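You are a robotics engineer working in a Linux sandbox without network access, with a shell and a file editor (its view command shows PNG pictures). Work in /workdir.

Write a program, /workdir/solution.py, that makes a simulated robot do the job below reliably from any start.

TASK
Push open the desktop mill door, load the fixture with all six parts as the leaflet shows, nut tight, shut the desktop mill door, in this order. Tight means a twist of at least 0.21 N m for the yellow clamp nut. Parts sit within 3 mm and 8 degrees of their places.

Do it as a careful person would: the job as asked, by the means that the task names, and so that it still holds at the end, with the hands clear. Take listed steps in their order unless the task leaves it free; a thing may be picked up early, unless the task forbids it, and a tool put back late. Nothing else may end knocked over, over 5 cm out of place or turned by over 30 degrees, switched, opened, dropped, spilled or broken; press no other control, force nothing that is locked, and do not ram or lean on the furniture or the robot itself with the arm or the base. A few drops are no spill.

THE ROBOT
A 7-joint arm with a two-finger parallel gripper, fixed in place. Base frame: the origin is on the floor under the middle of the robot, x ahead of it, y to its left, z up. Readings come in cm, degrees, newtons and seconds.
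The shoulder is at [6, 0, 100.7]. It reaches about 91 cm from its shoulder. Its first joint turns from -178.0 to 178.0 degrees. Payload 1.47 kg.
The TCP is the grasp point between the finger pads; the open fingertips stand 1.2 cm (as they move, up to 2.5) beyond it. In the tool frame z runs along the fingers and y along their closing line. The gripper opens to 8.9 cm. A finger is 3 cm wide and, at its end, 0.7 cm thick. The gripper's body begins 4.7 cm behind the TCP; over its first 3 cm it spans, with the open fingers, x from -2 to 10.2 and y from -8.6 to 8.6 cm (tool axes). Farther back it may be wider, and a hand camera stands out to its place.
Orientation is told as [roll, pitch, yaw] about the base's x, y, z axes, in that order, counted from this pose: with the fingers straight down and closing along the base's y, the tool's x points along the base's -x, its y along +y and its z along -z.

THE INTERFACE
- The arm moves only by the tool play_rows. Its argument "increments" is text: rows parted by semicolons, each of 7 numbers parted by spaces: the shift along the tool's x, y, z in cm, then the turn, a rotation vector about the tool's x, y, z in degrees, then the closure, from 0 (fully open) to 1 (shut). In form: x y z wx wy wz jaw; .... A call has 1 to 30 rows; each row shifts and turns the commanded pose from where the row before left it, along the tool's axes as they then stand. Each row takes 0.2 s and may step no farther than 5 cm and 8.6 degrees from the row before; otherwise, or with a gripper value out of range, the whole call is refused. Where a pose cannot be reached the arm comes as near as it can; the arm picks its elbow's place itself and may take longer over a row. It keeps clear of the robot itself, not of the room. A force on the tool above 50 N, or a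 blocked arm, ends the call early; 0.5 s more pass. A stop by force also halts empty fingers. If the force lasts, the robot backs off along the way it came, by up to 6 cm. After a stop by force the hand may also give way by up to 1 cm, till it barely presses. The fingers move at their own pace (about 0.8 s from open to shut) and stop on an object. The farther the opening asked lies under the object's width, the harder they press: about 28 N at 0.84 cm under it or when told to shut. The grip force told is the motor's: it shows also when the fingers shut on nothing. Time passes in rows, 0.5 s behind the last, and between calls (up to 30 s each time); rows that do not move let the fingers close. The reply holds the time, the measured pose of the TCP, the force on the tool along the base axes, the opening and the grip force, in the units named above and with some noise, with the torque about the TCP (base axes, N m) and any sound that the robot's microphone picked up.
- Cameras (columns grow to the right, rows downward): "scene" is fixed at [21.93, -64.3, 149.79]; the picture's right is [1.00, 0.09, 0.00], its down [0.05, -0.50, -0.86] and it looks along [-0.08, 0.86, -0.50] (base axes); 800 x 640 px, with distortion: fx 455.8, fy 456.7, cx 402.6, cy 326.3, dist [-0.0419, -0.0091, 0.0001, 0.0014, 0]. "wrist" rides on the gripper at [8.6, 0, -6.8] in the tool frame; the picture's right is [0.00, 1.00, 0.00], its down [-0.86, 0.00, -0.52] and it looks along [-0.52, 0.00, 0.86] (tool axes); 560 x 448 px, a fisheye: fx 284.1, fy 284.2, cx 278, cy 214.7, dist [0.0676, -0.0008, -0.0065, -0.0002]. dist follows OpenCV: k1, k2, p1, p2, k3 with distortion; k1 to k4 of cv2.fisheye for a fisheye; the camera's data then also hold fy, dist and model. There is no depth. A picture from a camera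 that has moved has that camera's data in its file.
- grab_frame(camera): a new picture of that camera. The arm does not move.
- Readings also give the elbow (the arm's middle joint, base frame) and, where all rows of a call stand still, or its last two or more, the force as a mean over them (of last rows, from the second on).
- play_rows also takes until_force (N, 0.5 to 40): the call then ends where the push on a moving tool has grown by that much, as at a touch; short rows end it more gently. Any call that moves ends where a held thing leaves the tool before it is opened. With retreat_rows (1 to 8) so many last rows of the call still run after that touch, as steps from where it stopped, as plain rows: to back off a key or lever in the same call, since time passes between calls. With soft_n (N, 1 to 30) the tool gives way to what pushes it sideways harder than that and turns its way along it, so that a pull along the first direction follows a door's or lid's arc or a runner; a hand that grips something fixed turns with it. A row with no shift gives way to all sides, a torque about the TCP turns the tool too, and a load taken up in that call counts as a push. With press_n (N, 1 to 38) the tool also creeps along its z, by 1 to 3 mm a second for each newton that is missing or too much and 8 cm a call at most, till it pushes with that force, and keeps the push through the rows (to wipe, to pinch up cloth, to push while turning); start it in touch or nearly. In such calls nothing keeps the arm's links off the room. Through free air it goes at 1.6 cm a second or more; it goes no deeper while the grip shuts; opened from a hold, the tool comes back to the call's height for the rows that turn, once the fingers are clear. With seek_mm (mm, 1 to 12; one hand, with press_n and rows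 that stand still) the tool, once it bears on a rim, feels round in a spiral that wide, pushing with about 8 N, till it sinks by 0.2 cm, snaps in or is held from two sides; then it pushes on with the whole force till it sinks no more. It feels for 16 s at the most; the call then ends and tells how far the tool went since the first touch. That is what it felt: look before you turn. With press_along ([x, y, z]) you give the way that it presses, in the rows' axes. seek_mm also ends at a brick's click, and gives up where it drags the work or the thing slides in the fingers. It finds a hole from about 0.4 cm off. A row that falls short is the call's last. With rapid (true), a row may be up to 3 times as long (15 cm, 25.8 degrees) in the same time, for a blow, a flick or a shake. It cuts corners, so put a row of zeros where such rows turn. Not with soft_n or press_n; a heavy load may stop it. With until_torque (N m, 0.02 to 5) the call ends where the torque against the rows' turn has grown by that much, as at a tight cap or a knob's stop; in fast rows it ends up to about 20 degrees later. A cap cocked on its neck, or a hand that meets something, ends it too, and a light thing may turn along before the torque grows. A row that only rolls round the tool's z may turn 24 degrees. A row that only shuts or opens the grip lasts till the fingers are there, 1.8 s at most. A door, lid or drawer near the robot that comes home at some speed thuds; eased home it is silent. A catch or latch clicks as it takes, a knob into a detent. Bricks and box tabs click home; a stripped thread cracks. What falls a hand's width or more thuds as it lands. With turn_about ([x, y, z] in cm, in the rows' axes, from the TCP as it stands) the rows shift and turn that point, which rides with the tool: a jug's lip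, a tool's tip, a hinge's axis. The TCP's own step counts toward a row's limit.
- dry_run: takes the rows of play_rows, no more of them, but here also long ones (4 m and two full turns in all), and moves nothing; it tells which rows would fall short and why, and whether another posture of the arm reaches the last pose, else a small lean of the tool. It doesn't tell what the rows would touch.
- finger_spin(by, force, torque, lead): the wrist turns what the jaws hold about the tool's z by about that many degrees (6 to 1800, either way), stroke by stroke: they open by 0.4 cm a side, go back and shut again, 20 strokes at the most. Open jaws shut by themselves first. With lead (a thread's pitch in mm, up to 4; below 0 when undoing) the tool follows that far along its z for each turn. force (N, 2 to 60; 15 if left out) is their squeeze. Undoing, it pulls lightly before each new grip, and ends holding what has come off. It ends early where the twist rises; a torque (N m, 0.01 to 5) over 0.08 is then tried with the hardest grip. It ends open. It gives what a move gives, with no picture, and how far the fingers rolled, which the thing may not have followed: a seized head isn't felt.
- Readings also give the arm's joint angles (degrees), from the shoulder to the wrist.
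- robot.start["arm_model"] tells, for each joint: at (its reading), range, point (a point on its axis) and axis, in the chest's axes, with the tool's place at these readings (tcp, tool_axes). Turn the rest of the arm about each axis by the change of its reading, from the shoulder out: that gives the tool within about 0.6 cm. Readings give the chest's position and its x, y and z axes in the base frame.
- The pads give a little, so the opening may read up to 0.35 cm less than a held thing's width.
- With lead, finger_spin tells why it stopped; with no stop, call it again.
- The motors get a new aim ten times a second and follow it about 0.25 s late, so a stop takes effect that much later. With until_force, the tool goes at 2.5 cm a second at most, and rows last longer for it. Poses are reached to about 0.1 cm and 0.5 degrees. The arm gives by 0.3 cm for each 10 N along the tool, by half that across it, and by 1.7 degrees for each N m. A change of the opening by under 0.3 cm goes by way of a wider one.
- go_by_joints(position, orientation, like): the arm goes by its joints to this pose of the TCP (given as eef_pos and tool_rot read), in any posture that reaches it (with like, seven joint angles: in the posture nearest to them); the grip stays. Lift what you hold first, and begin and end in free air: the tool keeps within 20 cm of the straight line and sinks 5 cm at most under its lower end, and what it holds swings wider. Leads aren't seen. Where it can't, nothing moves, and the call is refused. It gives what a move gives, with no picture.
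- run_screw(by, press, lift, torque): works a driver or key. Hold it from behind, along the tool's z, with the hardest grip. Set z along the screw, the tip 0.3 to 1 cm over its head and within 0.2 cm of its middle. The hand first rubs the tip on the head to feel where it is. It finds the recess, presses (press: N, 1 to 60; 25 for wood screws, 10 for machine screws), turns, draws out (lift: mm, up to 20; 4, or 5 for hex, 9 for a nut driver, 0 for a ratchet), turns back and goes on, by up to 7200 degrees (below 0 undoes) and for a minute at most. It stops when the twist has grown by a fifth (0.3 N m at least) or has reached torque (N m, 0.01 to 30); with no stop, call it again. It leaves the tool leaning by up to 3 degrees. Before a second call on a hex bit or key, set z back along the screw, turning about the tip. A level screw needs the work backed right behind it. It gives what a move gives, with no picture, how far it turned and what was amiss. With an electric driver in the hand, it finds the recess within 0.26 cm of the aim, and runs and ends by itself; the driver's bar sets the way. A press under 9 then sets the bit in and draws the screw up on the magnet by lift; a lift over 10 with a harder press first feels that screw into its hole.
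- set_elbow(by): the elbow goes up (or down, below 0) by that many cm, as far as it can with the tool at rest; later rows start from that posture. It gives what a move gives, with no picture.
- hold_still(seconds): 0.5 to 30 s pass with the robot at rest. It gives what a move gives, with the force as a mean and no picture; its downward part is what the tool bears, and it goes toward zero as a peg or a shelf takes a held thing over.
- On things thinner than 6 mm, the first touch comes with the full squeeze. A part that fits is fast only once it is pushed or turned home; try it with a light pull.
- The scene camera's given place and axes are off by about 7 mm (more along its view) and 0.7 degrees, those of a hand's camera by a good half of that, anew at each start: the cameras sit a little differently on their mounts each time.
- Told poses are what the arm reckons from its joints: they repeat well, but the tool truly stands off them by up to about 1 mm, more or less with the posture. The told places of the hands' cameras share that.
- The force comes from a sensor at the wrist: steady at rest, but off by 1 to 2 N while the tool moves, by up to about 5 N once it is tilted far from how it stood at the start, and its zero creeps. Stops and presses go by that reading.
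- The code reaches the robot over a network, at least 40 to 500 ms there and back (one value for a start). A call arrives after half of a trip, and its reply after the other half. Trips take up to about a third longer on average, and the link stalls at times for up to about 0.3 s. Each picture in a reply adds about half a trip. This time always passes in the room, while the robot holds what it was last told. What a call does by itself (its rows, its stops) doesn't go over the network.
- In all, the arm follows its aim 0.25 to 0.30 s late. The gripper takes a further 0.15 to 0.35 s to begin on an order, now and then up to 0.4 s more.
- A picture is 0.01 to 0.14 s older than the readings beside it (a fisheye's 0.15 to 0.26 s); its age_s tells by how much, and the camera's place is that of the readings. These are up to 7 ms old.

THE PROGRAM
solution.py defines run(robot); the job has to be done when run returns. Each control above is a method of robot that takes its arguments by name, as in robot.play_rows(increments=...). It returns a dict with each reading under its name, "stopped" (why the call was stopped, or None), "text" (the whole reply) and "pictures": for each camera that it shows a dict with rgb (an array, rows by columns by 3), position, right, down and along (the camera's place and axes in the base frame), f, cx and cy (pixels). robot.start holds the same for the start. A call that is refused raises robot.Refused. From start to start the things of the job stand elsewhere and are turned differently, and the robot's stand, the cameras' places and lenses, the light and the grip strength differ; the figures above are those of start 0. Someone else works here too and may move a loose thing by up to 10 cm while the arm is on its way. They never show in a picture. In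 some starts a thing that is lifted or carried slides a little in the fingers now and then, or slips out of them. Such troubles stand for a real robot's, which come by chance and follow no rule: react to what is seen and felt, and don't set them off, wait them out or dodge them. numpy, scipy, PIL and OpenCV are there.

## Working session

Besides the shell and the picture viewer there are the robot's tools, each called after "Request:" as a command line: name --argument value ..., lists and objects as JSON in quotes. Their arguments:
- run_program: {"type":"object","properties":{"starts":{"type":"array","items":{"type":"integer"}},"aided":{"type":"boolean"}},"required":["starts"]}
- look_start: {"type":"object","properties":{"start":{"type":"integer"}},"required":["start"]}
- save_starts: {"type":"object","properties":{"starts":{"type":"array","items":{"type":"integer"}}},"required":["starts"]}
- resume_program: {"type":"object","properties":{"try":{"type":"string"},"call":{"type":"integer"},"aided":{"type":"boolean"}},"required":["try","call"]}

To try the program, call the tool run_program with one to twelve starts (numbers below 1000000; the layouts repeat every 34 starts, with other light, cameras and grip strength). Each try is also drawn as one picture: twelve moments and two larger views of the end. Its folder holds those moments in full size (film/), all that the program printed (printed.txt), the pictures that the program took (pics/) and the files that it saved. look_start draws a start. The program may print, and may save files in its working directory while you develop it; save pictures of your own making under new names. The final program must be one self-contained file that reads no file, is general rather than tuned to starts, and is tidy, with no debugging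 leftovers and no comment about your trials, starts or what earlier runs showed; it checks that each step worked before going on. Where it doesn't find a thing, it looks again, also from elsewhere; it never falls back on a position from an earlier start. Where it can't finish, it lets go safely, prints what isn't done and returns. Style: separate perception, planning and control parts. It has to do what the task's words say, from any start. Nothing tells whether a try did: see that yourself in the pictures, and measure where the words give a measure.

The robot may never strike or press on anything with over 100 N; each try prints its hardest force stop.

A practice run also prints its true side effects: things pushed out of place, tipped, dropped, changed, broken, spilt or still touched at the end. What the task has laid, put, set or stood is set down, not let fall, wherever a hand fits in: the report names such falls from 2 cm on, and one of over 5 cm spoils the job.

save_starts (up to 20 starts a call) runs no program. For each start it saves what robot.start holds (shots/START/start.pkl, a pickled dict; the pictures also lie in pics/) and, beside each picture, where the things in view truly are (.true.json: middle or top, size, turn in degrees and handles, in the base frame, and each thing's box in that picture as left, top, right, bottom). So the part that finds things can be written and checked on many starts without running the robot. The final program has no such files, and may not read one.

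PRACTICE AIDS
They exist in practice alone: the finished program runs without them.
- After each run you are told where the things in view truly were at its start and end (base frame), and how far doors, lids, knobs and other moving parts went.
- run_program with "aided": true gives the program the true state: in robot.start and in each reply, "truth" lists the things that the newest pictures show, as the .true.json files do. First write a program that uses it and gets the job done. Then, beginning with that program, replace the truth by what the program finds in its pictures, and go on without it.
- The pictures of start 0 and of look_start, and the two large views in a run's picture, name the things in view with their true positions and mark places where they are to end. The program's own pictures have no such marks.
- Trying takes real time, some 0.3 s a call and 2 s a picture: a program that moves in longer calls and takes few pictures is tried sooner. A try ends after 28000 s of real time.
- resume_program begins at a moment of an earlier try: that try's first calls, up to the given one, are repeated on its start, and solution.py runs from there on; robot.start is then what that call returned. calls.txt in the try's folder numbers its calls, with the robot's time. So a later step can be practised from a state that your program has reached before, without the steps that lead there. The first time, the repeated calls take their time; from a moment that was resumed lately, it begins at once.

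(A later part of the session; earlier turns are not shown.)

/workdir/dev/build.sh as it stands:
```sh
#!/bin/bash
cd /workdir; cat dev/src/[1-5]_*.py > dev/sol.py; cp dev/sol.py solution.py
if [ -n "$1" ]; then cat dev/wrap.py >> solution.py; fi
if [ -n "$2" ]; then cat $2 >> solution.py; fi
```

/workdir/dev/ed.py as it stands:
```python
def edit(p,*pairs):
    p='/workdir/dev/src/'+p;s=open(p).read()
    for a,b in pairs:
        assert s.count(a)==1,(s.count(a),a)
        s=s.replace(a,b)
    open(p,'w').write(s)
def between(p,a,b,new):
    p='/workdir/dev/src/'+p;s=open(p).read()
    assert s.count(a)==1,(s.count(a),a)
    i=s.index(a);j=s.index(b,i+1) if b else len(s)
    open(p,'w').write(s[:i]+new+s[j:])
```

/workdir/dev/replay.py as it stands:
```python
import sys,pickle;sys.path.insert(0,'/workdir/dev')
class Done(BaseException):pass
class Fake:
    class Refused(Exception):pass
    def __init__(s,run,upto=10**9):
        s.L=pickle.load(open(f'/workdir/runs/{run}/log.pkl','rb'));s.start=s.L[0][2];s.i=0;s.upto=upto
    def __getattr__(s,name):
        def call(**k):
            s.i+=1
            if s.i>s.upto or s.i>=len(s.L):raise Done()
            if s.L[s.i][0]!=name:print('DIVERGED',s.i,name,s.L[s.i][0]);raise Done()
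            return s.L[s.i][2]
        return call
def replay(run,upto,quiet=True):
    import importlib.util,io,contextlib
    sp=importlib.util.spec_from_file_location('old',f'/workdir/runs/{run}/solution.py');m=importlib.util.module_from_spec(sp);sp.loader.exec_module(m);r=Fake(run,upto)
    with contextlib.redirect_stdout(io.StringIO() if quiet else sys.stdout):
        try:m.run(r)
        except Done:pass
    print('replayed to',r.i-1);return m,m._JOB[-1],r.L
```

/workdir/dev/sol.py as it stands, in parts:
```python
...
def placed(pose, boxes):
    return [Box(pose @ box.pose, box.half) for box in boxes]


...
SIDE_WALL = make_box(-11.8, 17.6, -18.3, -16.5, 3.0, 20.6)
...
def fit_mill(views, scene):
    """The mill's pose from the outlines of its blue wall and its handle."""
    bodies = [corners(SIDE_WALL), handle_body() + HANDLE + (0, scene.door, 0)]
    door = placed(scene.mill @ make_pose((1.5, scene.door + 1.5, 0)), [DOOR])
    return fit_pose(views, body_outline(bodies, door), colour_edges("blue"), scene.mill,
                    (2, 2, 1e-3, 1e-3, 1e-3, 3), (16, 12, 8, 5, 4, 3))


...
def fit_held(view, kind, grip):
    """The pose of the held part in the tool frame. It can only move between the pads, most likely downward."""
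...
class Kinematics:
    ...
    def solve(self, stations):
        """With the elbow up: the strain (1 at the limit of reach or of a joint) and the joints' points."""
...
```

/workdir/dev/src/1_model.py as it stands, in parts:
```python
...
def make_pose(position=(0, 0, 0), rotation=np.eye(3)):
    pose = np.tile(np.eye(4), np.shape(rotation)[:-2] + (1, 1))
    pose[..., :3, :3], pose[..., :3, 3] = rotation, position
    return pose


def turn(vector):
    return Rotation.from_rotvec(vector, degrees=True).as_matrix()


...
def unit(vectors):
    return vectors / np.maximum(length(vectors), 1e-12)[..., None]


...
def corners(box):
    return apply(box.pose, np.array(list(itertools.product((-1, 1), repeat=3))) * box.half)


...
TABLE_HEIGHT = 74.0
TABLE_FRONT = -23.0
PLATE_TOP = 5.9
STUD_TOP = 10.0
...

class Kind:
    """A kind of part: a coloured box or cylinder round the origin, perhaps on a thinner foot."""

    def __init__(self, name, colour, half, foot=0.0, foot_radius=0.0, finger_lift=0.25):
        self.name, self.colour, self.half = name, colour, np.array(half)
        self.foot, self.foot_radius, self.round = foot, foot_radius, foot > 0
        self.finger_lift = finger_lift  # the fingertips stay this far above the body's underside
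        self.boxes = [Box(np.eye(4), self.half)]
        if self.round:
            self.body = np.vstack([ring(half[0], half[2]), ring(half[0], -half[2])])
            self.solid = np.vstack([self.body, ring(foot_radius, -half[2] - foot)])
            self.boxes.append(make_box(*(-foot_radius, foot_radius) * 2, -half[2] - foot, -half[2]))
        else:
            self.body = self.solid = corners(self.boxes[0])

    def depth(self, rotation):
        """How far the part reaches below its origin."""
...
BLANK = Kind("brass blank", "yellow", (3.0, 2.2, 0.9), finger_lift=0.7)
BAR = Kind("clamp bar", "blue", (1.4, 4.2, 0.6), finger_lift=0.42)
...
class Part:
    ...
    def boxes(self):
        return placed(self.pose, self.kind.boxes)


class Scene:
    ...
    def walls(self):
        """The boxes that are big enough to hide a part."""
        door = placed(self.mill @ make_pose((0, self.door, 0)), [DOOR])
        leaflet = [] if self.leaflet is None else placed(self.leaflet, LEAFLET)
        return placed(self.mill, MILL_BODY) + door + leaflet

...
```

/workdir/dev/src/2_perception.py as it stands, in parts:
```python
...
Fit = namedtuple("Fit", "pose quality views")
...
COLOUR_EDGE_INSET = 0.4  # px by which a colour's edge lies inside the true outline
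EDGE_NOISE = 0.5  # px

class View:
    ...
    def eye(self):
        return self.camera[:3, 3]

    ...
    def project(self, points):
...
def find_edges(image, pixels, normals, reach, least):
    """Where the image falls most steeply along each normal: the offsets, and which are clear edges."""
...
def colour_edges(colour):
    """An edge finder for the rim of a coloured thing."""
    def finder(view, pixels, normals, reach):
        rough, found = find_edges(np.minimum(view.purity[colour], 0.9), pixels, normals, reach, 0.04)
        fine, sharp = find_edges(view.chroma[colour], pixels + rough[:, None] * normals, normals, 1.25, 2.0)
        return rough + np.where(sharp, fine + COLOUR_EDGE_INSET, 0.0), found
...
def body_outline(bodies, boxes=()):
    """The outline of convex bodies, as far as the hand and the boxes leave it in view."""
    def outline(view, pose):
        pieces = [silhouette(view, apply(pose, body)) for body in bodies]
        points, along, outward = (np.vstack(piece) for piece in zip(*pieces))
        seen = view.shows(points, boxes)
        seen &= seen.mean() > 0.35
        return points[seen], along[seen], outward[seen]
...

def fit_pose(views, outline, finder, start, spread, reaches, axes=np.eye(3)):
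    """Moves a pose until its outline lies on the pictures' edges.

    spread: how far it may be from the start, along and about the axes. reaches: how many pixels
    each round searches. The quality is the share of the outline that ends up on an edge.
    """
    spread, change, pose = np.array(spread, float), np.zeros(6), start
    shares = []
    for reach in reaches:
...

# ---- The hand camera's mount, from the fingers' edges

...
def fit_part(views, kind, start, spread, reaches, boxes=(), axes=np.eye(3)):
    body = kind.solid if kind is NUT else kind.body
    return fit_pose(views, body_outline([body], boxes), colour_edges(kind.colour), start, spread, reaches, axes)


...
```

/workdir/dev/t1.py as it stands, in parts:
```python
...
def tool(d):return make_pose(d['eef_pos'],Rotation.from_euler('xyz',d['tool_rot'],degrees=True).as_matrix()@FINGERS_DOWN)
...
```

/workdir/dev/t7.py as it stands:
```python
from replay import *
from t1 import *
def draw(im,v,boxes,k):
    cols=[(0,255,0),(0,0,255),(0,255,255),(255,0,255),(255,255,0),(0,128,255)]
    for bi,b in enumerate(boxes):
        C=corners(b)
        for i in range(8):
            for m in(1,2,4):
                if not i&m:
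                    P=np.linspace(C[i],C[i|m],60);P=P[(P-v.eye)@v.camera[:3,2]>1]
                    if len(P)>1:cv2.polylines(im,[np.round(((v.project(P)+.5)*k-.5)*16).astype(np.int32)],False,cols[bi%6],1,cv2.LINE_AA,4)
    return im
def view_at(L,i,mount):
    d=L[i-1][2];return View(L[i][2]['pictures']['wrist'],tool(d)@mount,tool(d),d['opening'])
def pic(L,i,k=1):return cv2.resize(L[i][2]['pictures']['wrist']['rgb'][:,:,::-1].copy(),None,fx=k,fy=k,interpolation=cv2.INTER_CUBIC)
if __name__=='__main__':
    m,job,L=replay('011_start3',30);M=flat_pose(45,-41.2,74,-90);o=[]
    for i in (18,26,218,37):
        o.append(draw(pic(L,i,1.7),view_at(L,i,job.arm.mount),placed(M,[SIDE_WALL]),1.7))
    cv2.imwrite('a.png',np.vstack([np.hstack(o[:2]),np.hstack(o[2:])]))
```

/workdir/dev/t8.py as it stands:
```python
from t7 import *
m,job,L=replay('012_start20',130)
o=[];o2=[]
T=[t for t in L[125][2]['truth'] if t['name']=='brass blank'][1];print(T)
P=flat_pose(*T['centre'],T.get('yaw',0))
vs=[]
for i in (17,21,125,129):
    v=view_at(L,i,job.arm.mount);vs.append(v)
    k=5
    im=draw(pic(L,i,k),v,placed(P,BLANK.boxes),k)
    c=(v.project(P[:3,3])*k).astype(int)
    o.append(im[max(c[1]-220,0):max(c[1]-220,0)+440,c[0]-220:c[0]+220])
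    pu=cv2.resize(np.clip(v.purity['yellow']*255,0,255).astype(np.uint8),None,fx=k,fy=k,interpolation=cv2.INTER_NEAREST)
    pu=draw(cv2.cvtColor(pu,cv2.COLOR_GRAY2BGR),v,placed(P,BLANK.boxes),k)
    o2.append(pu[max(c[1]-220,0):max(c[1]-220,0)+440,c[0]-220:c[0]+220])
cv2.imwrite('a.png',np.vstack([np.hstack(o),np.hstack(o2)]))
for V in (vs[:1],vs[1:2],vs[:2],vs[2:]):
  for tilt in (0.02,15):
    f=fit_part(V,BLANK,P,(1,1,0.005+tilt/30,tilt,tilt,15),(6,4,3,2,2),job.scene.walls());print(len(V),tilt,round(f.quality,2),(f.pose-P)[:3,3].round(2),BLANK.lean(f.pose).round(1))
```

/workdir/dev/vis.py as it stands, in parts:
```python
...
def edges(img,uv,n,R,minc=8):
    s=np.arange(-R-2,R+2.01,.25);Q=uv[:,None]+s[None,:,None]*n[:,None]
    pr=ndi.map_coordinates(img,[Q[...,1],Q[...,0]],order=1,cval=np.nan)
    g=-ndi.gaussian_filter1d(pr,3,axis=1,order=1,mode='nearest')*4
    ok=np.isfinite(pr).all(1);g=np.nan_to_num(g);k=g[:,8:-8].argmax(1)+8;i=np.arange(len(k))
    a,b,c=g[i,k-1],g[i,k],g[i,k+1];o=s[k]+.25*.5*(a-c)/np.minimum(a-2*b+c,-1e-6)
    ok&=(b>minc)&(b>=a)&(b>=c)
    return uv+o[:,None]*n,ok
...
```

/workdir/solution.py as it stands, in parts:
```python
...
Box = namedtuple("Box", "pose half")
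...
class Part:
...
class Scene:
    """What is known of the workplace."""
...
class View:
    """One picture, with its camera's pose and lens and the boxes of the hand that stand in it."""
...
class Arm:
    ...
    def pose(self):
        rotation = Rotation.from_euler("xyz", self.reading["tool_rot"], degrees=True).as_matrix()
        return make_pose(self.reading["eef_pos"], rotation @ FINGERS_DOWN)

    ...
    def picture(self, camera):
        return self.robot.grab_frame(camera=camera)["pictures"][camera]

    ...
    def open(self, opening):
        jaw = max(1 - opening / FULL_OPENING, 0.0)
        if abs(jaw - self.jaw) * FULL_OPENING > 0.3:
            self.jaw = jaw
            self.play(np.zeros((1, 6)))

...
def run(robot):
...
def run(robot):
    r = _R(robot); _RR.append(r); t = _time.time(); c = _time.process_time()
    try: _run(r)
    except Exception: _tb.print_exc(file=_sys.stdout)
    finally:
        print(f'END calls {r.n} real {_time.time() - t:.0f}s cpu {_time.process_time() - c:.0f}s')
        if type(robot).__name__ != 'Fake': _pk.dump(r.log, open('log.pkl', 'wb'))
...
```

View /workdir/dev/a.png

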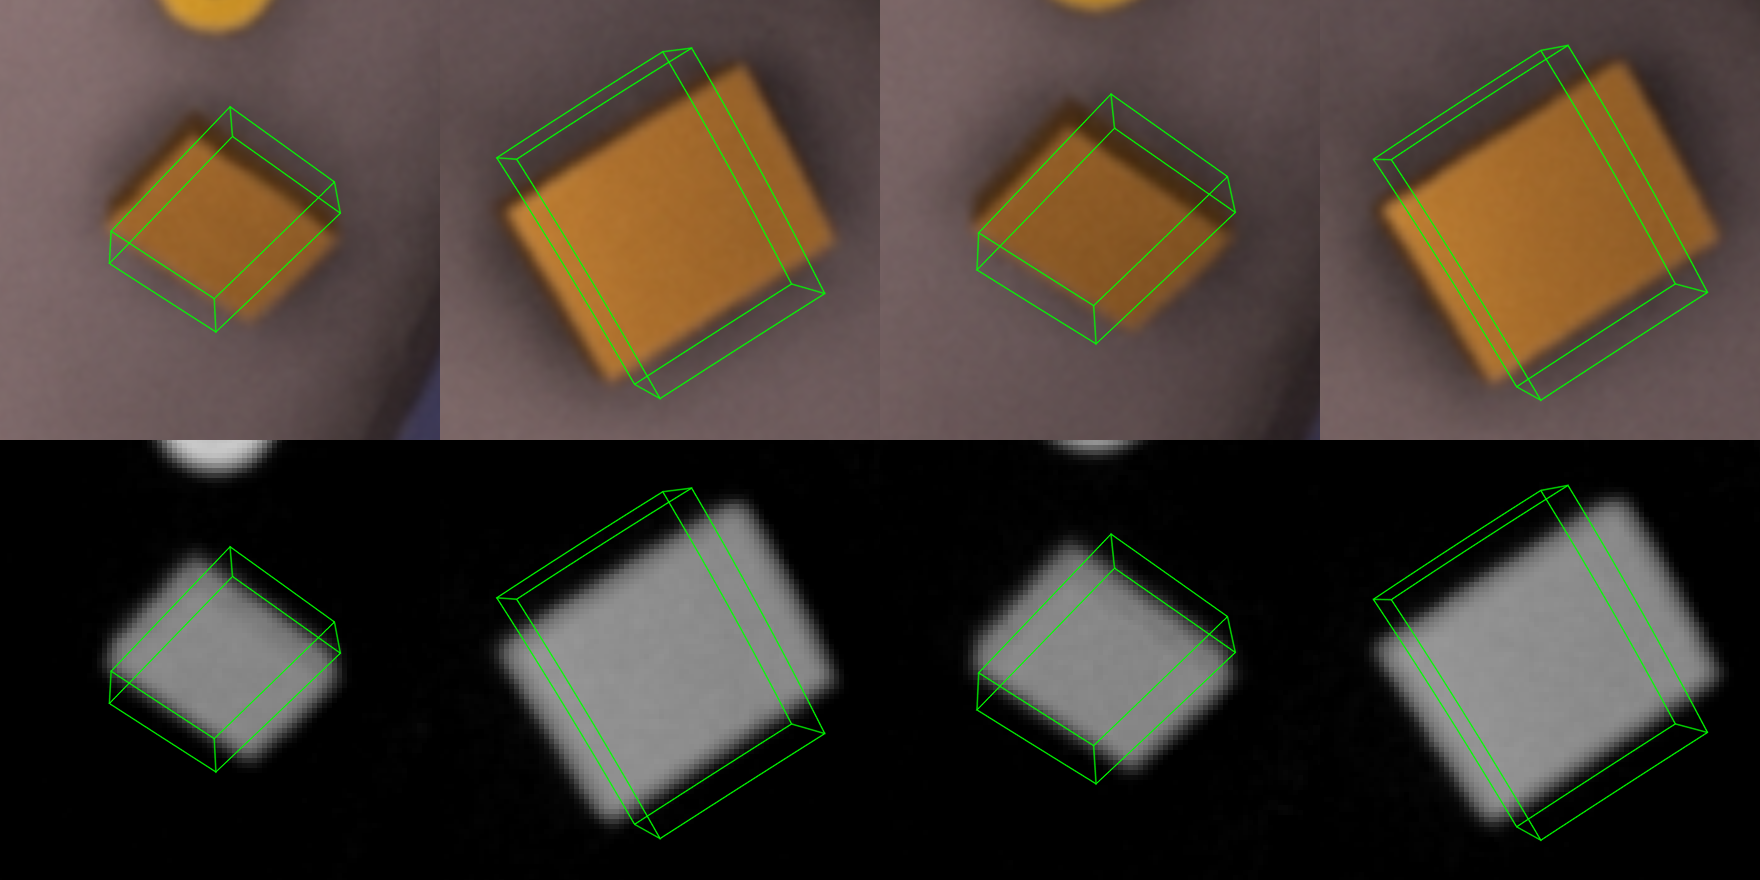

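```bash
cd /workdir/dev; export OMP_NUM_THREADS=1 OPENBLAS_NUM_THREADS=1; sed -i "s/T.get('yaw',0))/T.get('yaw',0)+90)/" t8.py; cat >> t8.py <<'E'
for v in vs[:2]:
    f=fit_part([v],BLANK,P,(1,1,0.005,.02,.02,15),(6,4,3,2,2),job.scene.walls())
    pts,al,out=body_outline([BLANK.body])(v,f.pose)
    px=v.project(pts);t=unit(v.project(pts+1e-3*al)-px);n=t[:,::-1]*(1,-1);n*=np.sign(((v.project(pts+1e-3*out)-px)*n).sum(1))[:,None]
    r,fo=find_edges(np.minimum(v.purity['yellow'],.9),px,n,3,.04);o,fo=colour_edges('yellow')(v,px,n,3)
    print(r.round(1),o.round(1),sep='\n')
E
python t8.py
```

```text
replayed to 130
{'name': 'brass blank', 'centre': [58.4, 35.8, 74.9], 'size': [4.4, 6.0, 1.8], 'yaw': 21.0, 'tilt': 0, 'foot_top_z': [74.0, 75.8]}
1 0.02 0.93 [-0.04  0.01 -0.  ] 0.0
1 15 1.0 [ 0.37  0.76 -1.25] 5.9
1 0.02 0.92 [-0.    0.12 -0.  ] 0.0
1 15 1.0 [ 0.07  0.43 -0.7 ] 10.9
2 0.02 0.85 [-0.02  0.08 -0.  ] 0.0
2 15 0.99 [ 0.07  0.39 -0.61] 9.8
2 0.02 0.73 [-0.07  0.09 -0.  ] 0.0
2 15 0.99 [ 0.08  0.43 -0.75] 5.8
[-1.3 -0.7 -0.7 -0.6 -0.8 -0.9 -1.1 -1.3 -1.3 -0.9 -0.9 -0.9 -0.9 -0.8 -0.9 -0.9 -0.8 -1.  -1.  -1.  -0.3 -0.7 -0.7 -1.  -0.7 -0.6 -0.7 -0.5 -0.4 -0.7 -0.9 -1.  -0.9 -1.2 -0.6 -0.8 -0.8 -0.7 -0.8
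 -0.7 -0.7 -1.3 -1.1 -1.1]
[-1.  -0.7 -0.7 -0.4 -0.6 -0.7 -0.7 -0.9 -0.9 -0.5 -0.5 -0.6 -0.5 -0.4 -0.5 -0.6 -0.4 -0.7 -0.6 -0.5 -0.2 -0.8 -0.7 -1.8 -1.6 -0.6 -0.7 -0.5 -0.4 -0.4 -0.6 -0.7 -1.2 -1.2  0.1 -1.1 -0.8 -0.4 -1.8
 -0.7 -0.2 -1.3 -0.9 -1.6]
[-1.5 -1.3 -1.2 -0.9 -0.9 -0.8 -1.2 -0.7 -0.5 -0.5 -0.7 -0.4 -0.5 -0.5 -0.4 -0.4 -0.8 -0.4 -1.  -0.8 -0.7 -0.6 -0.6 -0.6 -0.4 -0.2 -0.2 -0.2 -0.1 -0.2 -1.2 -1.3 -1.  -0.9 -0.7 -0.7 -0.8 -0.7 -0.5
 -0.6 -0.5 -0.6 -0.5 -0.5 -0.5 -0.5 -0.4  0.1 -0.4 -0.6 -0.7 -0.3 -0.2 -0.1 -0.1 -0.1 -0.1 -0.  -0.2 -0.5 -0.5]
[-1.3 -1.1 -1.1 -1.  -1.  -0.8 -1.2 -0.9 -0.6 -0.6 -0.8 -0.4 -0.4 -0.5 -0.3 -0.4 -0.6 -0.6 -1.7 -1.4 -1.4 -1.4 -1.5 -1.3 -1.3 -0.2 -1.  -1.  -0.8 -1.  -1.2 -2.1 -1.  -1.9 -0.7 -1.6 -1.5 -0.7 -0.5
 -1.4 -1.3 -1.4 -1.5 -1.3 -0.5 -1.4 -1.1 -0.3 -0.5 -0.9 -1.  -0.9 -0.6 -0.4 -0.5 -0.4 -0.4 -0.5 -0.5 -0.4 -0.3]
```

View /workdir/dev/a.png

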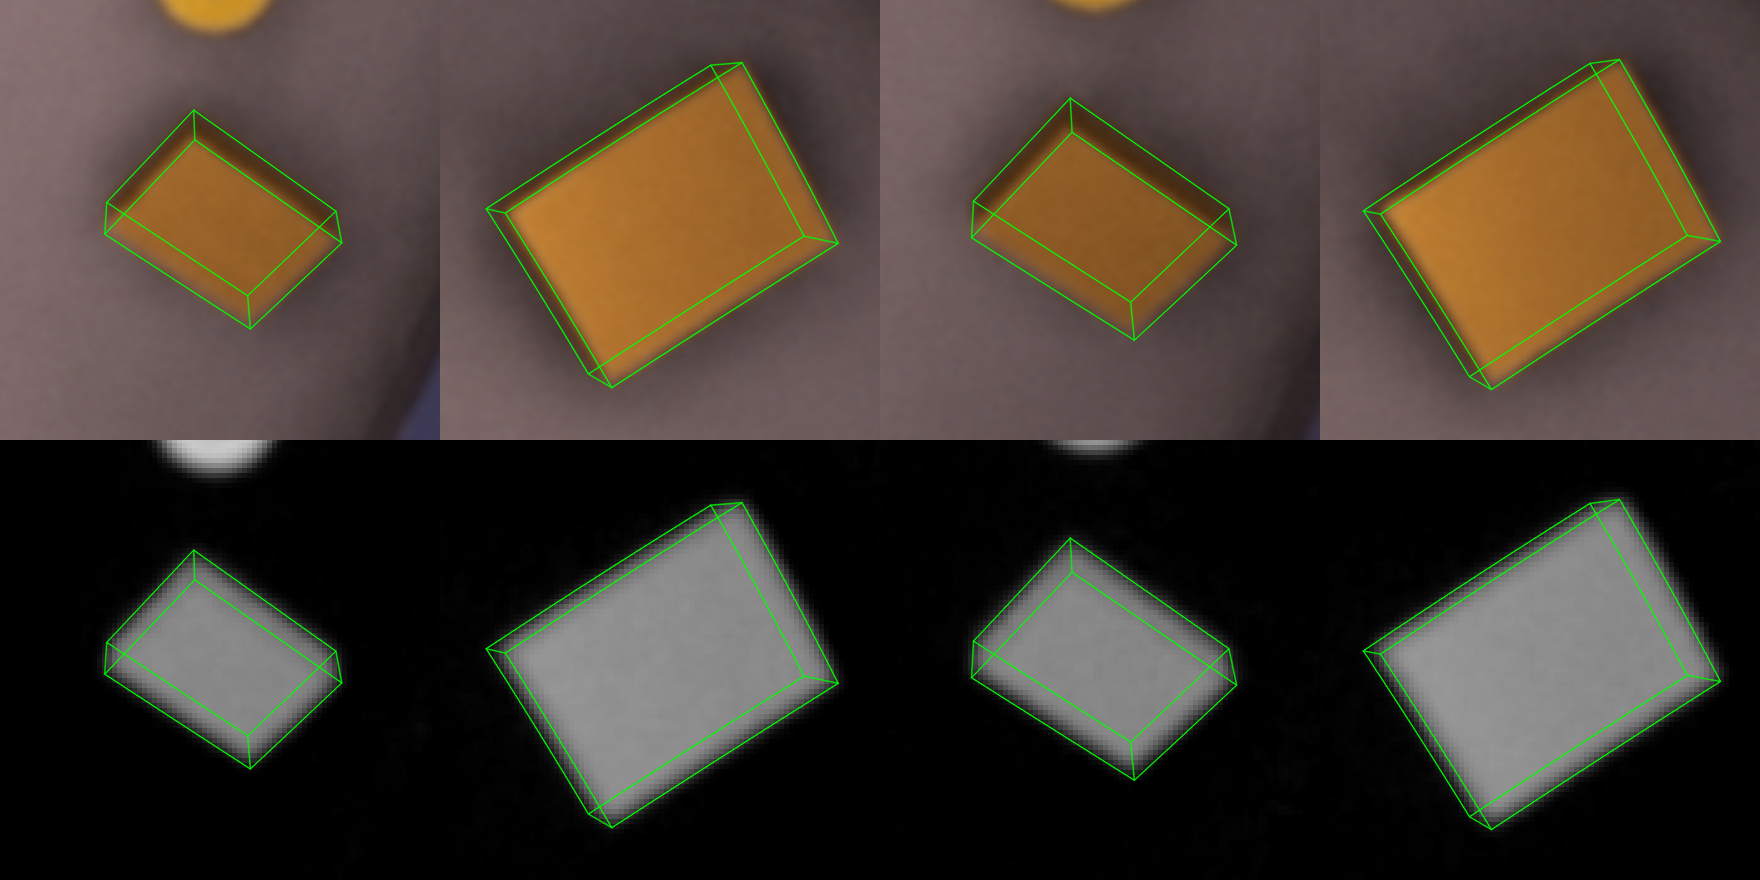

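```bash
cd /workdir/dev; export OMP_NUM_THREADS=1 OPENBLAS_NUM_THREADS=1; cat > collect.py <<'E'
# collect.py run... : replays runs and stores every perception call's arguments, with the truth beside it
import sys,pickle,importlib.util,io,contextlib,copy,os,numpy as np
from replay import Fake,Done
NAMES=('fit_mill','fit_fixture','find_parts','track_part','fit_held','fit_seated','search_mill','search_leaflet','measure_door','fit_fingers')
def collect(run):
    sp=importlib.util.spec_from_file_location('old',f'/workdir/runs/{run}/solution.py');m=importlib.util.module_from_spec(sp);sp.loader.exec_module(m);r=Fake(run)
    vi=m.View.__init__
    def init(s,picture,*a,**k):vi(s,picture,*a,**k);s.index=r.i;s.cam='scene' if picture.get('model')!='fisheye' else 'wrist'
    m.View.__init__=init
    def enc(a):
        if isinstance(a,m.View):return ('View',a.index,a.cam,a.camera.copy(),a.tool,a.opening)
        if isinstance(a,m.Kind):return ('Kind',a.name)
        if isinstance(a,m.Part):return ('Part',a.kind.name,a.pose.copy())
        if isinstance(a,m.Box):return ('Box',a.pose,a.half)
        if isinstance(a,m.Scene):return ('Scene',a.mill,a.leaflet,a.door,[enc(p) for p in a.loose],{s.name:enc(p) for s,p in a.seated.items()})
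        if isinstance(a,list):return [enc(x) for x in a]
        return copy.copy(a)
    out=[]
    def spy(n):
        f=getattr(m,n)
        def w(*a):out.append((n,r.i,[enc(x) for x in a]));return f(*a)
        setattr(m,n,w)
    for n in NAMES:spy(n)
    with contextlib.redirect_stdout(io.StringIO()):
        try:m.run(r)
        except Done:pass
    pickle.dump(out,open(f'/workdir/runs/{run}/fits.pkl','wb'));print(run,len(out),r.i,len(r.L))
def load(run,names=NAMES):
    import sol as S
    if not os.path.exists(f'/workdir/runs/{run}/fits.pkl'):collect(run)
    L=pickle.load(open(f'/workdir/runs/{run}/log.pkl','rb'));K={k.name:k for k in S.KINDS};cache={}
    def dec(a):
        if isinstance(a,list):return [dec(x) for x in a]
        if not isinstance(a,tuple):return a
        if a[0]=='View':
            key=(a[1],a[3].tobytes())
            if key not in cache:
                v=S.View(L[a[1]][2]['pictures'][a[2]],*a[3:]);v.index=a[1];v.truth=L[a[1]][2].get('truth');v.rgb=L[a[1]][2]['pictures'][a[2]]['rgb'];cache[key]=v
            return cache[key]
        if a[0]=='Kind':return K[a[1]]
        if a[0]=='Part':return S.Part(K[a[1]],a[2])
        if a[0]=='Box':return S.Box(a[1],a[2])
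        if a[0]=='Scene':
            s=S.Scene();s.mill,s.leaflet,s.door=a[1:4];s.loose=dec(a[4]);s.seated={x:dec(a[5][x.name]) for x in S.SEATS if x.name in a[5]};return s
        return a
    res=[]
    for n,i,a in pickle.load(open(f'/workdir/runs/{run}/fits.pkl','rb')):
        if n in names:
            a=dec(a)
            if n=='track_part':a[2].loose=[p if np.abs(p.pose-a[1].pose).max()>1e-9 else a[1] for p in a[2].loose]
            res.append((n,i,a))
    return res
def true_of(view,kind,pose):
    T=[t for t in view.truth or [] if t['name'].endswith(kind.name)]
    if not T:return None
    t=min(T,key=lambda t:np.linalg.norm(pose[:3,3]-t['centre']))
    return np.array(t['centre'])+pose[:3,2]*{'stop pin':.6,'clamp nut':.3}.get(kind.name,0),t
if __name__=='__main__':
    for r in sys.argv[1:]:collect(r)
E
python collect.py 012_start0 012_start1 012_start8 012_start20 011_start3
```

```text
012_start0 39 275 276
012_start1 34 218 219
012_start8 38 231 232
012_start20 37 165 166
011_start3 34 242 243
```

```bash
cd /workdir/dev; export OMP_NUM_THREADS=1 OPENBLAS_NUM_THREADS=1; cat > t9.py <<'E'
from collect import *
import sol as S
from sol import *
np.set_printoptions(precision=2,suppress=True,linewidth=200)
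runs=['012_start0','012_start1','012_start8','012_start20','011_start3']
o=[]
for run in runs:
    for n,i,a in load(run,('track_part','fit_held','fit_seated')):
        kind=a[1].kind if n=='track_part' else a[1]
        if kind is not BLANK or n!='fit_held':continue
        v=a[0];f=fit_held(*a);P=v.tool@f.pose;k=4
        im=cv2.resize(v.rgb[:,:,::-1].copy(),None,fx=k,fy=k,interpolation=cv2.INTER_CUBIC)
        pts,al,out=body_outline([BLANK.body])(v,P)
        for p in (v.project(pts)+.5)*k-.5:cv2.circle(im,tuple(np.round(p*16).astype(int)),16,(0,255,0),-1,cv2.LINE_AA,4)
        c=(v.project(P[:3,3])*k).astype(int);o.append(im[c[1]-480:c[1]+380,c[0]-450:c[0]+450]);break
cv2.imwrite('a.png',np.vstack([np.hstack(o[:2]),np.hstack(o[2:4])]))
E
python t9.py
```

```text
(no output)
```

View /workdir/dev/a.png

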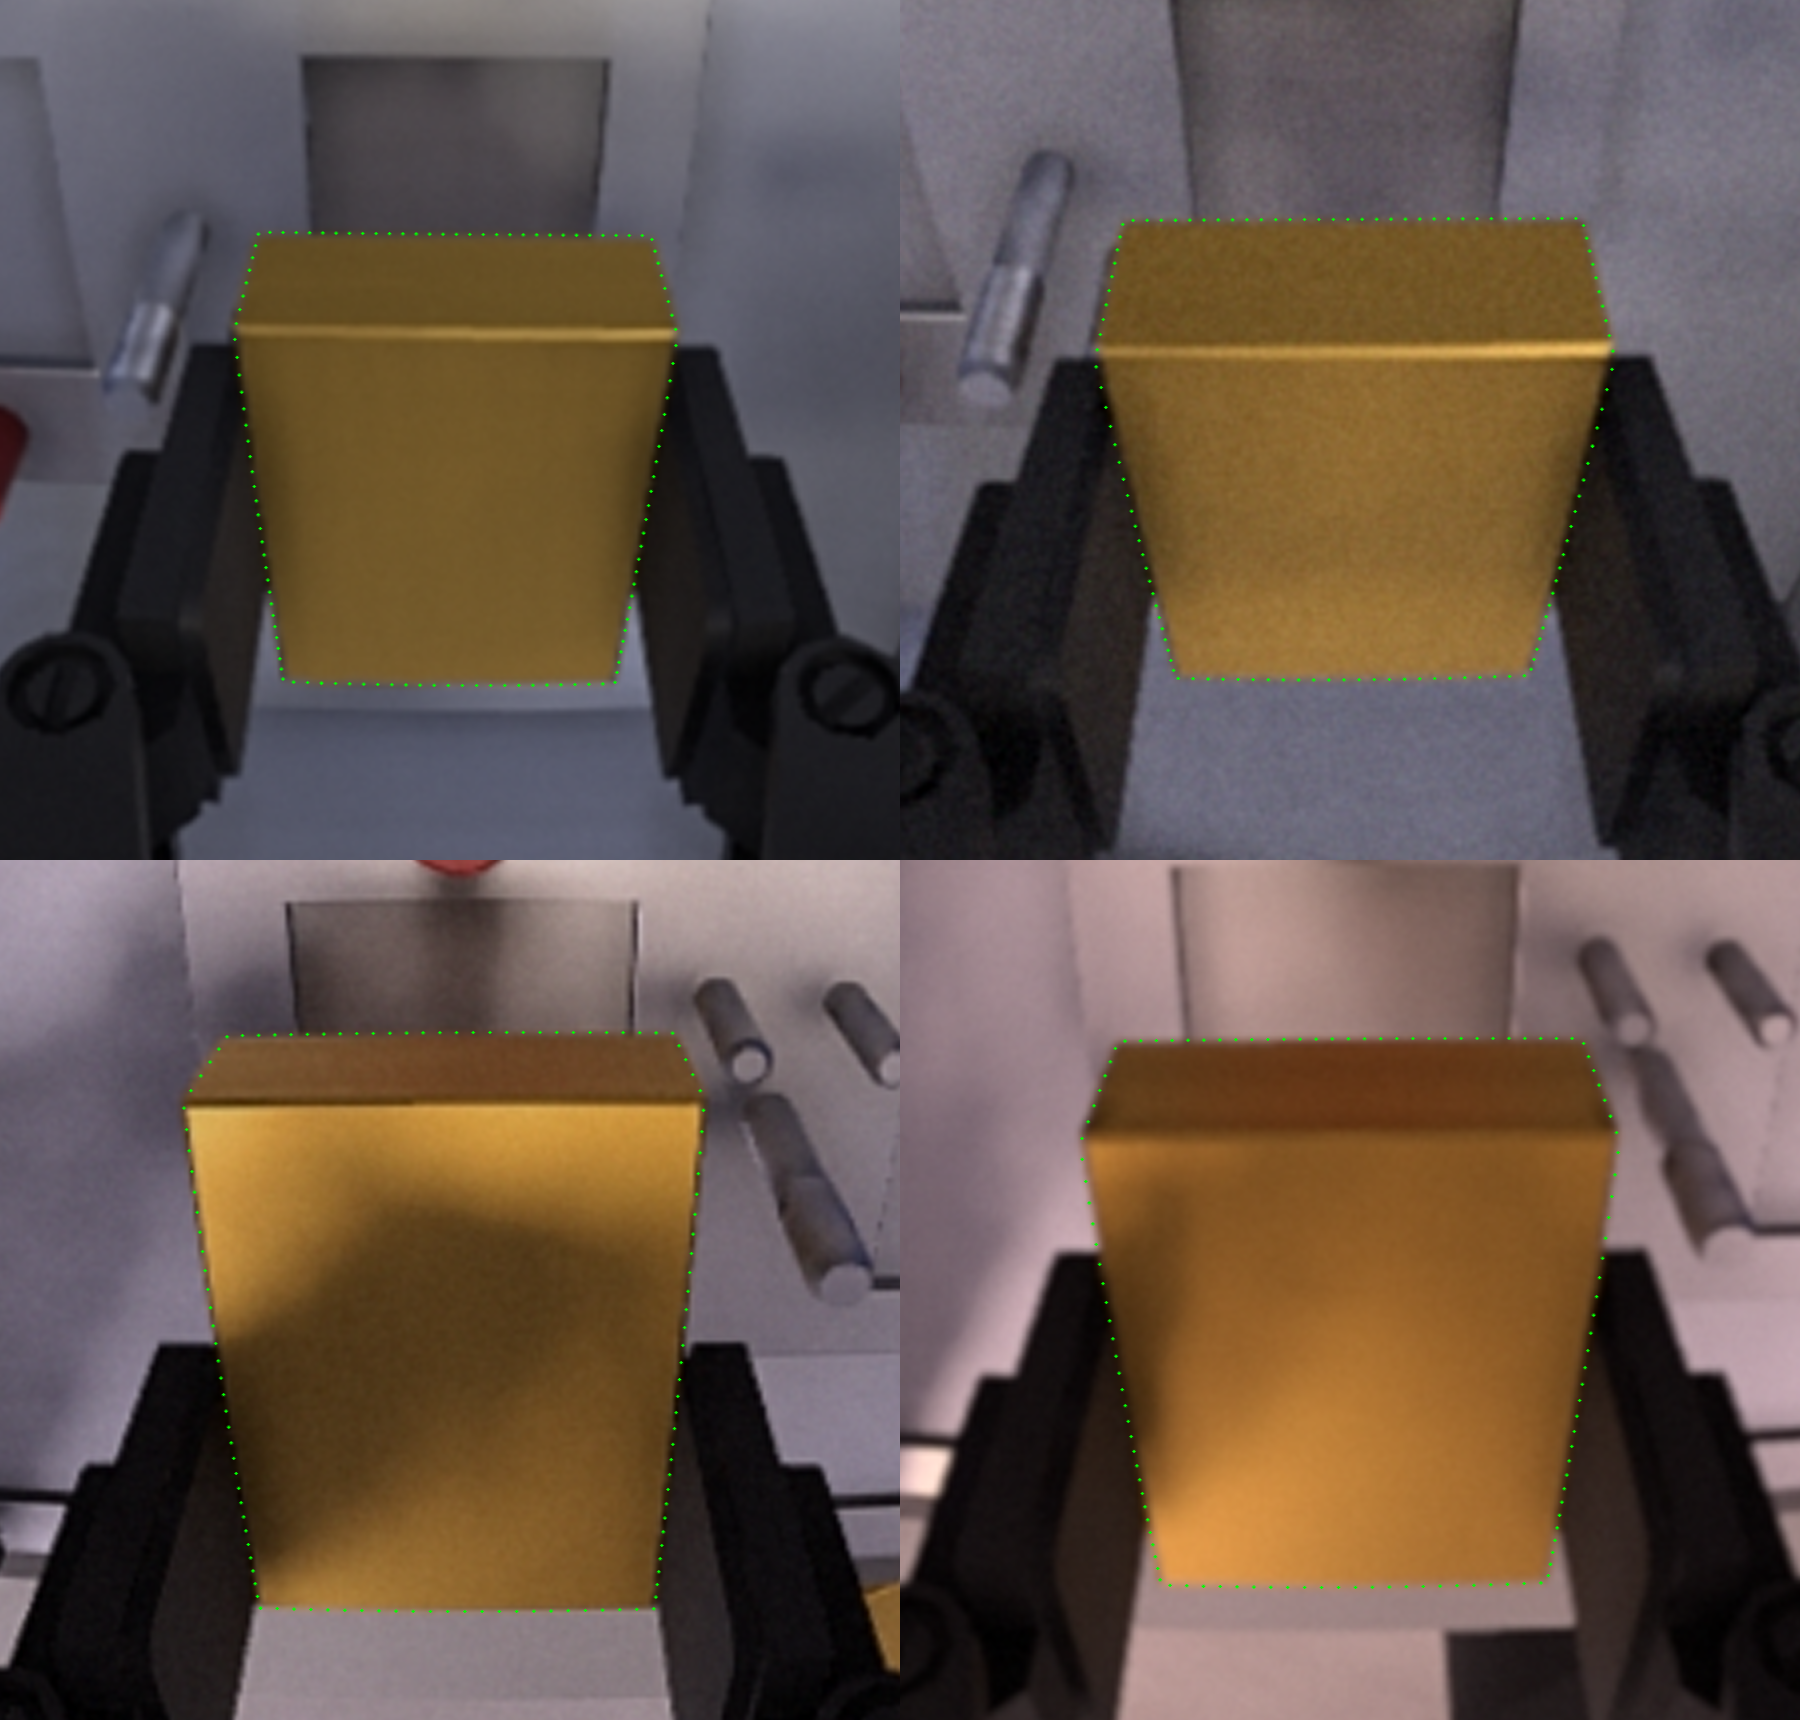

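```bash
cd /workdir/dev; export OMP_NUM_THREADS=1 OPENBLAS_NUM_THREADS=1; cat > p.py <<'E'
from ed import *
edit('1_model.py',
("""        else:
            self.body = self.solid = corners(self.boxes[0])
""","""        else:
            self.body = self.solid = np.vstack([corners(Box(np.eye(4), self.half - BEVEL * (1 - axis)))
                                                for axis in np.eye(3)])
"""),
("""

class Kind:""","""
BEVEL = 0.07  # on the edges of the blanks and the bar


class Kind:"""),
("TABLE_FRONT = -23.0\n",""))
between('2_perception.py','def fit_pose(','# ---- The hand camera','''def fit_pose(views, outline, finder, start, spread, reaches, axes=np.eye(3), inset=0.01):
    """Moves a pose until its outline lies on the pictures' edges.

    spread: how far it may be from the start, along and about the axes. reaches: how many pixels
    each round searches. inset: by how many pixels all edges may lie inside or outside the outline.
    The quality is the share of the outline that ends up on an edge.
    """
    spread, change, pose = np.r_[spread, inset], np.zeros(7), start
    shares = []
    for reach in reaches:
        normal_matrix, gradient = np.diag(spread ** -2), -change / spread ** 2
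        shares = []
        for view in views:
            points, along, outward = outline(view, pose)
            if not len(points):
                continue
            pixels = view.project(points)
            slopes = np.stack([view.project(points + 1e-3 * axis) - pixels for axis in np.eye(3)], -1) * 1e3
            normals = unit(np.einsum("nij,nj->ni", slopes, along))[:, ::-1] * (1, -1)
            normals *= np.sign(np.einsum("ni,nij,nj->n", normals, slopes, outward))[:, None]
            offsets, found = finder(view, pixels + change[6] * normals, normals, reach)
            shares.append(np.mean(found & (np.abs(offsets) < 1.5)))
            pull = np.einsum("ni,nij->nj", normals, slopes)
            jacobian = np.c_[pull @ axes, np.radians(np.cross(points - pose[:3, 3], pull) @ axes), np.ones(len(pull))]
            weights = found / (1 + (3 * offsets / reach) ** 2) / EDGE_NOISE ** 2
            normal_matrix += jacobian.T @ (jacobian * weights[:, None])
            gradient += jacobian.T @ (weights * offsets)
        change += np.linalg.solve(normal_matrix, gradient)
        change[6] = np.clip(change[6], -1, 1)
        pose = make_pose(start[:3, 3] + axes @ change[:3], turn(axes @ change[3:6]) @ start[:3, :3])
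    return Fit(pose, np.mean(shares) if shares else 0.0, len(shares))


''')
edit('2_perception.py',
("""    return fit_pose(views, body_outline([body], boxes), colour_edges(kind.colour), start, spread, reaches, axes)
""","""    return fit_pose(views, body_outline([body], boxes), colour_edges(kind.colour), start, spread, reaches, axes,
                    COLOUR_EDGE_DOUBT)
"""),
("EDGE_NOISE = 0.5","COLOUR_EDGE_DOUBT = 0.2  # px by which that differs with the light\nEDGE_NOISE = 0.5"))
E
python p.py; ./build.sh w; cat > t10.py <<'E'
from collect import *
import sol as S
from sol import *
np.set_printoptions(precision=2,suppress=True,linewidth=200)
runs=['012_start0','012_start1','012_start8','012_start20','011_start3']
D=[(r,)+x for r in runs for x in load(r,('track_part','fit_held','fit_seated'))]
def ev(verbose=False):
    R={}
    for r,n,i,a in D:
        kind=a[1].kind if n=='track_part' else a[1]
        if n=='fit_seated' and len(a[0])>1:continue
        v=a[0][0] if n=='fit_seated' else a[0]
        f=getattr(S,n)(*a);P=v.tool@f.pose if n=='fit_held' else f.pose
        t=true_of(v,kind,P)
        if t is None or f.quality<.3:continue
        e=(P[:3,3]-t[0]);e=np.r_[e@unit(v.tool[:3,0]*(1,1,0)),e@v.tool[:3,1],e[2]]
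        R.setdefault((n,kind.name[-4:]),[]).append(np.r_[e,f.quality])
    for k,x in sorted(R.items()):
        x=np.array(x);print('  ',k,len(x),x.mean(0),x.std(0),x[:,3].min().round(2))
if __name__=='__main__':
  for bev,doubt in((0,.01),(.07,.01),(.1,.01),(.07,.1),(.07,.3)):
    for k in (BLANK,BAR):k.body=k.solid=np.vstack([corners(Box(np.eye(4),k.half-bev*(1-ax))) for ax in np.eye(3)])
    S.COLOUR_EDGE_DOUBT=doubt;print(bev,doubt);ev()
E
python t10.py
```

```text
0 0.01
   ('fit_held', ' bar') 4 [-0.08  0.01 -0.01  0.9 ] [0.06 0.03 0.07 0.05] 0.84
   ('fit_held', ' nut') 4 [-0.05 -0.04 -0.04  0.86] [0.02 0.06 0.05 0.1 ] 0.73
   ('fit_held', ' pin') 10 [ 0.04 -0.   -0.09  0.7 ] [0.06 0.05 0.06 0.13] 0.53
   ('fit_held', 'lank') 10 [-0.09  0.   -0.09  0.99] [0.06 0.04 0.06 0.01] 0.98
   ('fit_seated', ' bar') 4 [0.   0.   0.04 1.  ] [0.07 0.03 0.06 0.  ] 0.99
   ('fit_seated', ' nut') 4 [ 0.01 -0.03  0.04  0.99] [0.02 0.04 0.04 0.01] 0.97
   ('fit_seated', ' pin') 10 [ 0.01 -0.02 -0.11  0.97] [0.04 0.05 0.08 0.04] 0.85
   ('fit_seated', 'lank') 9 [-0.15 -0.01 -0.18  0.98] [0.06 0.04 0.06 0.02] 0.96
   ('track_part', ' bar') 4 [ 0.04 -0.01 -0.    1.  ] [0.03 0.05 0.   0.  ] 0.99
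   ('track_part', ' nut') 5 [ 0.02 -0.06 -0.04  0.98] [0.06 0.05 0.08 0.02] 0.95
   ('track_part', ' pin') 10 [ 0.06 -0.04 -0.    0.99] [0.07 0.04 0.   0.01] 0.97
   ('track_part', 'lank') 10 [-0.01  0.03 -0.01  0.99] [0.02 0.05 0.   0.02] 0.94
0.07 0.01
   ('fit_held', ' bar') 4 [-0.03  0.01  0.03  0.91] [0.06 0.03 0.08 0.03] 0.87
   ('fit_held', ' nut') 4 [-0.05 -0.04 -0.04  0.86] [0.02 0.06 0.05 0.1 ] 0.73
   ('fit_held', ' pin') 10 [ 0.04 -0.   -0.09  0.7 ] [0.06 0.05 0.06 0.13] 0.53
   ('fit_held', 'lank') 10 [-0.02  0.   -0.03  0.98] [0.07 0.04 0.07 0.03] 0.89
   ('fit_seated', ' bar') 4 [0.05 0.   0.11 1.  ] [0.05 0.03 0.06 0.  ] 1.0
   ('fit_seated', ' nut') 4 [ 0.01 -0.03  0.04  0.99] [0.02 0.04 0.04 0.01] 0.97
   ('fit_seated', ' pin') 10 [ 0.01 -0.02 -0.11  0.97] [0.04 0.05 0.08 0.04] 0.85
   ('fit_seated', 'lank') 9 [-0.1  -0.02 -0.1   0.98] [0.06 0.04 0.06 0.02] 0.94
   ('track_part', ' bar') 4 [ 0.06 -0.01  0.    1.  ] [0.05 0.05 0.   0.01] 0.98
   ('track_part', ' nut') 5 [ 0.02 -0.06 -0.04  0.98] [0.06 0.05 0.08 0.02] 0.95
   ('track_part', ' pin') 10 [ 0.06 -0.04 -0.    0.99] [0.07 0.04 0.   0.01] 0.97
   ('track_part', 'lank') 10 [-0.    0.03 -0.    1.  ] [0.03 0.05 0.   0.  ] 0.99
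0.1 0.01
   ('fit_held', ' bar') 4 [-0.01  0.01  0.05  0.91] [0.06 0.03 0.08 0.03] 0.88
   ('fit_held', ' nut') 4 [-0.05 -0.04 -0.04  0.86] [0.02 0.06 0.05 0.1 ] 0.73
   ('fit_held', ' pin') 10 [ 0.04 -0.   -0.09  0.7 ] [0.06 0.05 0.06 0.13] 0.53
   ('fit_held', 'lank') 10 [ 0.    0.   -0.01  0.98] [0.07 0.04 0.07 0.04] 0.86
   ('fit_seated', ' bar') 4 [0.08 0.   0.15 1.  ] [0.05 0.03 0.06 0.  ] 1.0
   ('fit_seated', ' nut') 4 [ 0.01 -0.03  0.04  0.99] [0.02 0.04 0.04 0.01] 0.97
   ('fit_seated', ' pin') 10 [ 0.01 -0.02 -0.11  0.97] [0.04 0.05 0.08 0.04] 0.85
   ('fit_seated', 'lank') 9 [-0.08 -0.02 -0.07  0.97] [0.05 0.04 0.06 0.02] 0.93
   ('track_part', ' bar') 4 [ 0.07 -0.01  0.    0.92] [0.06 0.05 0.   0.14] 0.67
   ('track_part', ' nut') 5 [ 0.02 -0.06 -0.04  0.98] [0.06 0.05 0.08 0.02] 0.95
   ('track_part', ' pin') 10 [ 0.06 -0.04 -0.    0.99] [0.07 0.04 0.   0.01] 0.97
   ('track_part', 'lank') 10 [0.   0.03 0.   1.  ] [0.03 0.05 0.   0.01] 0.98
0.07 0.1
   ('fit_held', ' bar') 4 [-0.04  0.01  0.02  0.91] [0.05 0.03 0.06 0.04] 0.87
   ('fit_held', ' nut') 4 [-0.04 -0.04 -0.03  0.89] [0.01 0.06 0.05 0.09] 0.75
   ('fit_held', ' pin') 10 [ 0.04 -0.01 -0.07  0.79] [0.06 0.05 0.06 0.09] 0.68
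   ('fit_held', 'lank') 10 [-0.01  0.   -0.02  0.98] [0.07 0.04 0.06 0.03] 0.88
   ('fit_seated', ' bar') 4 [0.   0.   0.03 1.  ] [0.06 0.03 0.06 0.  ] 1.0
   ('fit_seated', ' nut') 4 [-0.   -0.03  0.01  0.99] [0.02 0.04 0.05 0.01] 0.97
   ('fit_seated', ' pin') 10 [ 0.01 -0.02 -0.11  0.98] [0.04 0.05 0.08 0.04] 0.88
   ('fit_seated', 'lank') 9 [-0.09 -0.02 -0.09  0.98] [0.05 0.04 0.06 0.02] 0.94
   ('track_part', ' bar') 4 [ 0.04 -0.01 -0.    1.  ] [0.04 0.05 0.   0.  ] 1.0
   ('track_part', ' nut') 5 [ 0.02 -0.06 -0.04  0.99] [0.06 0.05 0.08 0.01] 0.98
   ('track_part', ' pin') 10 [ 0.07 -0.04 -0.    0.99] [0.07 0.04 0.   0.01] 0.97
   ('track_part', 'lank') 10 [-0.    0.03 -0.    1.  ] [0.03 0.05 0.   0.  ] 0.99
0.07 0.3
   ('fit_held', ' bar') 4 [-0.05  0.01  0.01  0.91] [0.04 0.03 0.05 0.04] 0.87
   ('fit_held', ' nut') 4 [-0.02 -0.04 -0.01  0.9 ] [0.01 0.06 0.05 0.1 ] 0.75
   ('fit_held', ' pin') 10 [ 0.05 -0.01 -0.05  0.83] [0.06 0.05 0.05 0.08] 0.7
   ('fit_held', 'lank') 10 [-0.    0.   -0.01  0.98] [0.08 0.04 0.04 0.04] 0.88
   ('fit_seated', ' bar') 4 [-0.05  0.   -0.05  1.  ] [0.07 0.03 0.07 0.  ] 1.0
   ('fit_seated', ' nut') 4 [-0.01 -0.03 -0.    1.  ] [0.02 0.04 0.05 0.  ] 1.0
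   ('fit_seated', ' pin') 10 [ 0.01 -0.02 -0.1   0.98] [0.04 0.05 0.08 0.04] 0.88
   ('fit_seated', 'lank') 9 [-0.08 -0.01 -0.07  0.97] [0.04 0.04 0.07 0.02] 0.92
   ('track_part', ' bar') 4 [ 0.04 -0.01 -0.    1.  ] [0.04 0.05 0.   0.  ] 1.0
   ('track_part', ' nut') 5 [ 0.01 -0.06 -0.04  1.  ] [0.07 0.05 0.08 0.01] 0.98
   ('track_part', ' pin') 10 [ 0.07 -0.04 -0.    0.99] [0.07 0.04 0.   0.01] 0.97
   ('track_part', 'lank') 10 [-0.    0.03 -0.    1.  ] [0.03 0.05 0.   0.  ] 0.99
```

```bash
cd /workdir/dev; export OMP_NUM_THREADS=1 OPENBLAS_NUM_THREADS=1; grep -h -E 'search_mill|fit_mill|Trouble: the mill|search_leaflet|fit_fixture' ../runs/012_start*/printed.txt | cut -c1-150; cat > t11.py <<'E'
from collect import *
import sol as S
from sol import *
from t7 import draw
np.set_printoptions(precision=2,suppress=True,linewidth=200)
n,i,a=load('012_start0',('fit_mill',))[0]
f=fit_mill(*a);o=[]
for v in a[0]:
    k=1.5
    o.append(np.vstack([draw(cv2.resize(im,None,fx=k,fy=k),v,placed(f.pose,[SIDE_WALL]),k) for im in (v.rgb[:,:,::-1].copy(),cv2.cvtColor(np.clip(v.purity['blue']*255,0,255).astype(np.uint8),8))]))
cv2.imwrite('a.png',cv2.resize(np.hstack(o),None,fx=.75,fy=.75,interpolation=cv2.INTER_AREA))
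E
python t11.py
```

```text
   > search_mill q0.47 [40.5 50.5 74. ] [0. 0. 0.]
   > search_mill q0.24 [41.5 47.5 74. ] [  0.   0. -19.]
   > fit_mill q0.12 [40.78 48.22 74.  ] [ -0.    0.  -15.5]
Trouble: the mill's outline is not seen clearly
   > search_mill q0.18 [39.5 51.  74. ] [0. 0. 2.]
   > fit_mill q0.70 [41.   50.19 74.  ] [-0.   0.   0.4]
   > search_leaflet [ 18.69 -47.1   -0.  ] -3
   > fit_fixture q1.00 [41.21 50.01 74.  ] [-0.  0. -0.] d [ 0.2  -0.18 -0.  ] [ 0.   0.  -0.4]
   > search_mill q0.59 [46. 56. 74.] [0. 0. 0.]
   > search_mill q0.31 [46. 55. 74.] [0. 0. 1.]
   > fit_mill q0.73 [46.11 55.1  74.  ] [-0.  -0.   0.3]
   > search_leaflet [ 21.51 -43.62  -0.  ] -21
   > fit_fixture q1.00 [46.22 54.96 74.  ] [-0.  -0.  -0.1] d [ 0.11 -0.14 -0.  ] [ 0.   0.  -0.4]
   > search_mill q0.59 [35.5 49.5 74. ] [ 0.  0. 45.]
   > search_mill q0.29 [36.5 50.5 74. ] [ 0.  0. 45.]
   > fit_mill q0.78 [36.03 50.32 74.  ] [-0.  -0.  45.2]
   > search_leaflet [ 21.97 -43.04   0.  ] -15
   > fit_fixture q0.98 [36.11 50.3  74.  ] [-0.  -0.  44.9] d [ 0.08 -0.02 -0.  ] [-0.   0.  -0.4]
   > search_mill q0.47 [57.  44.5 74. ] [0. 0. 0.]
   > search_mill q0.27 [55.  45.5 74. ] [0. 0. 3.]
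   > fit_mill q0.57 [56.09 45.16 74.  ] [-0.   0.   0.6]
   > search_leaflet [ 15.25 -40.07   0.  ] 0
   > fit_fixture q1.00 [56.24 45.03 73.99] [-0.   0.  -0.1] d [ 0.15 -0.13 -0.01] [ 0.   0.  -0.7]
```

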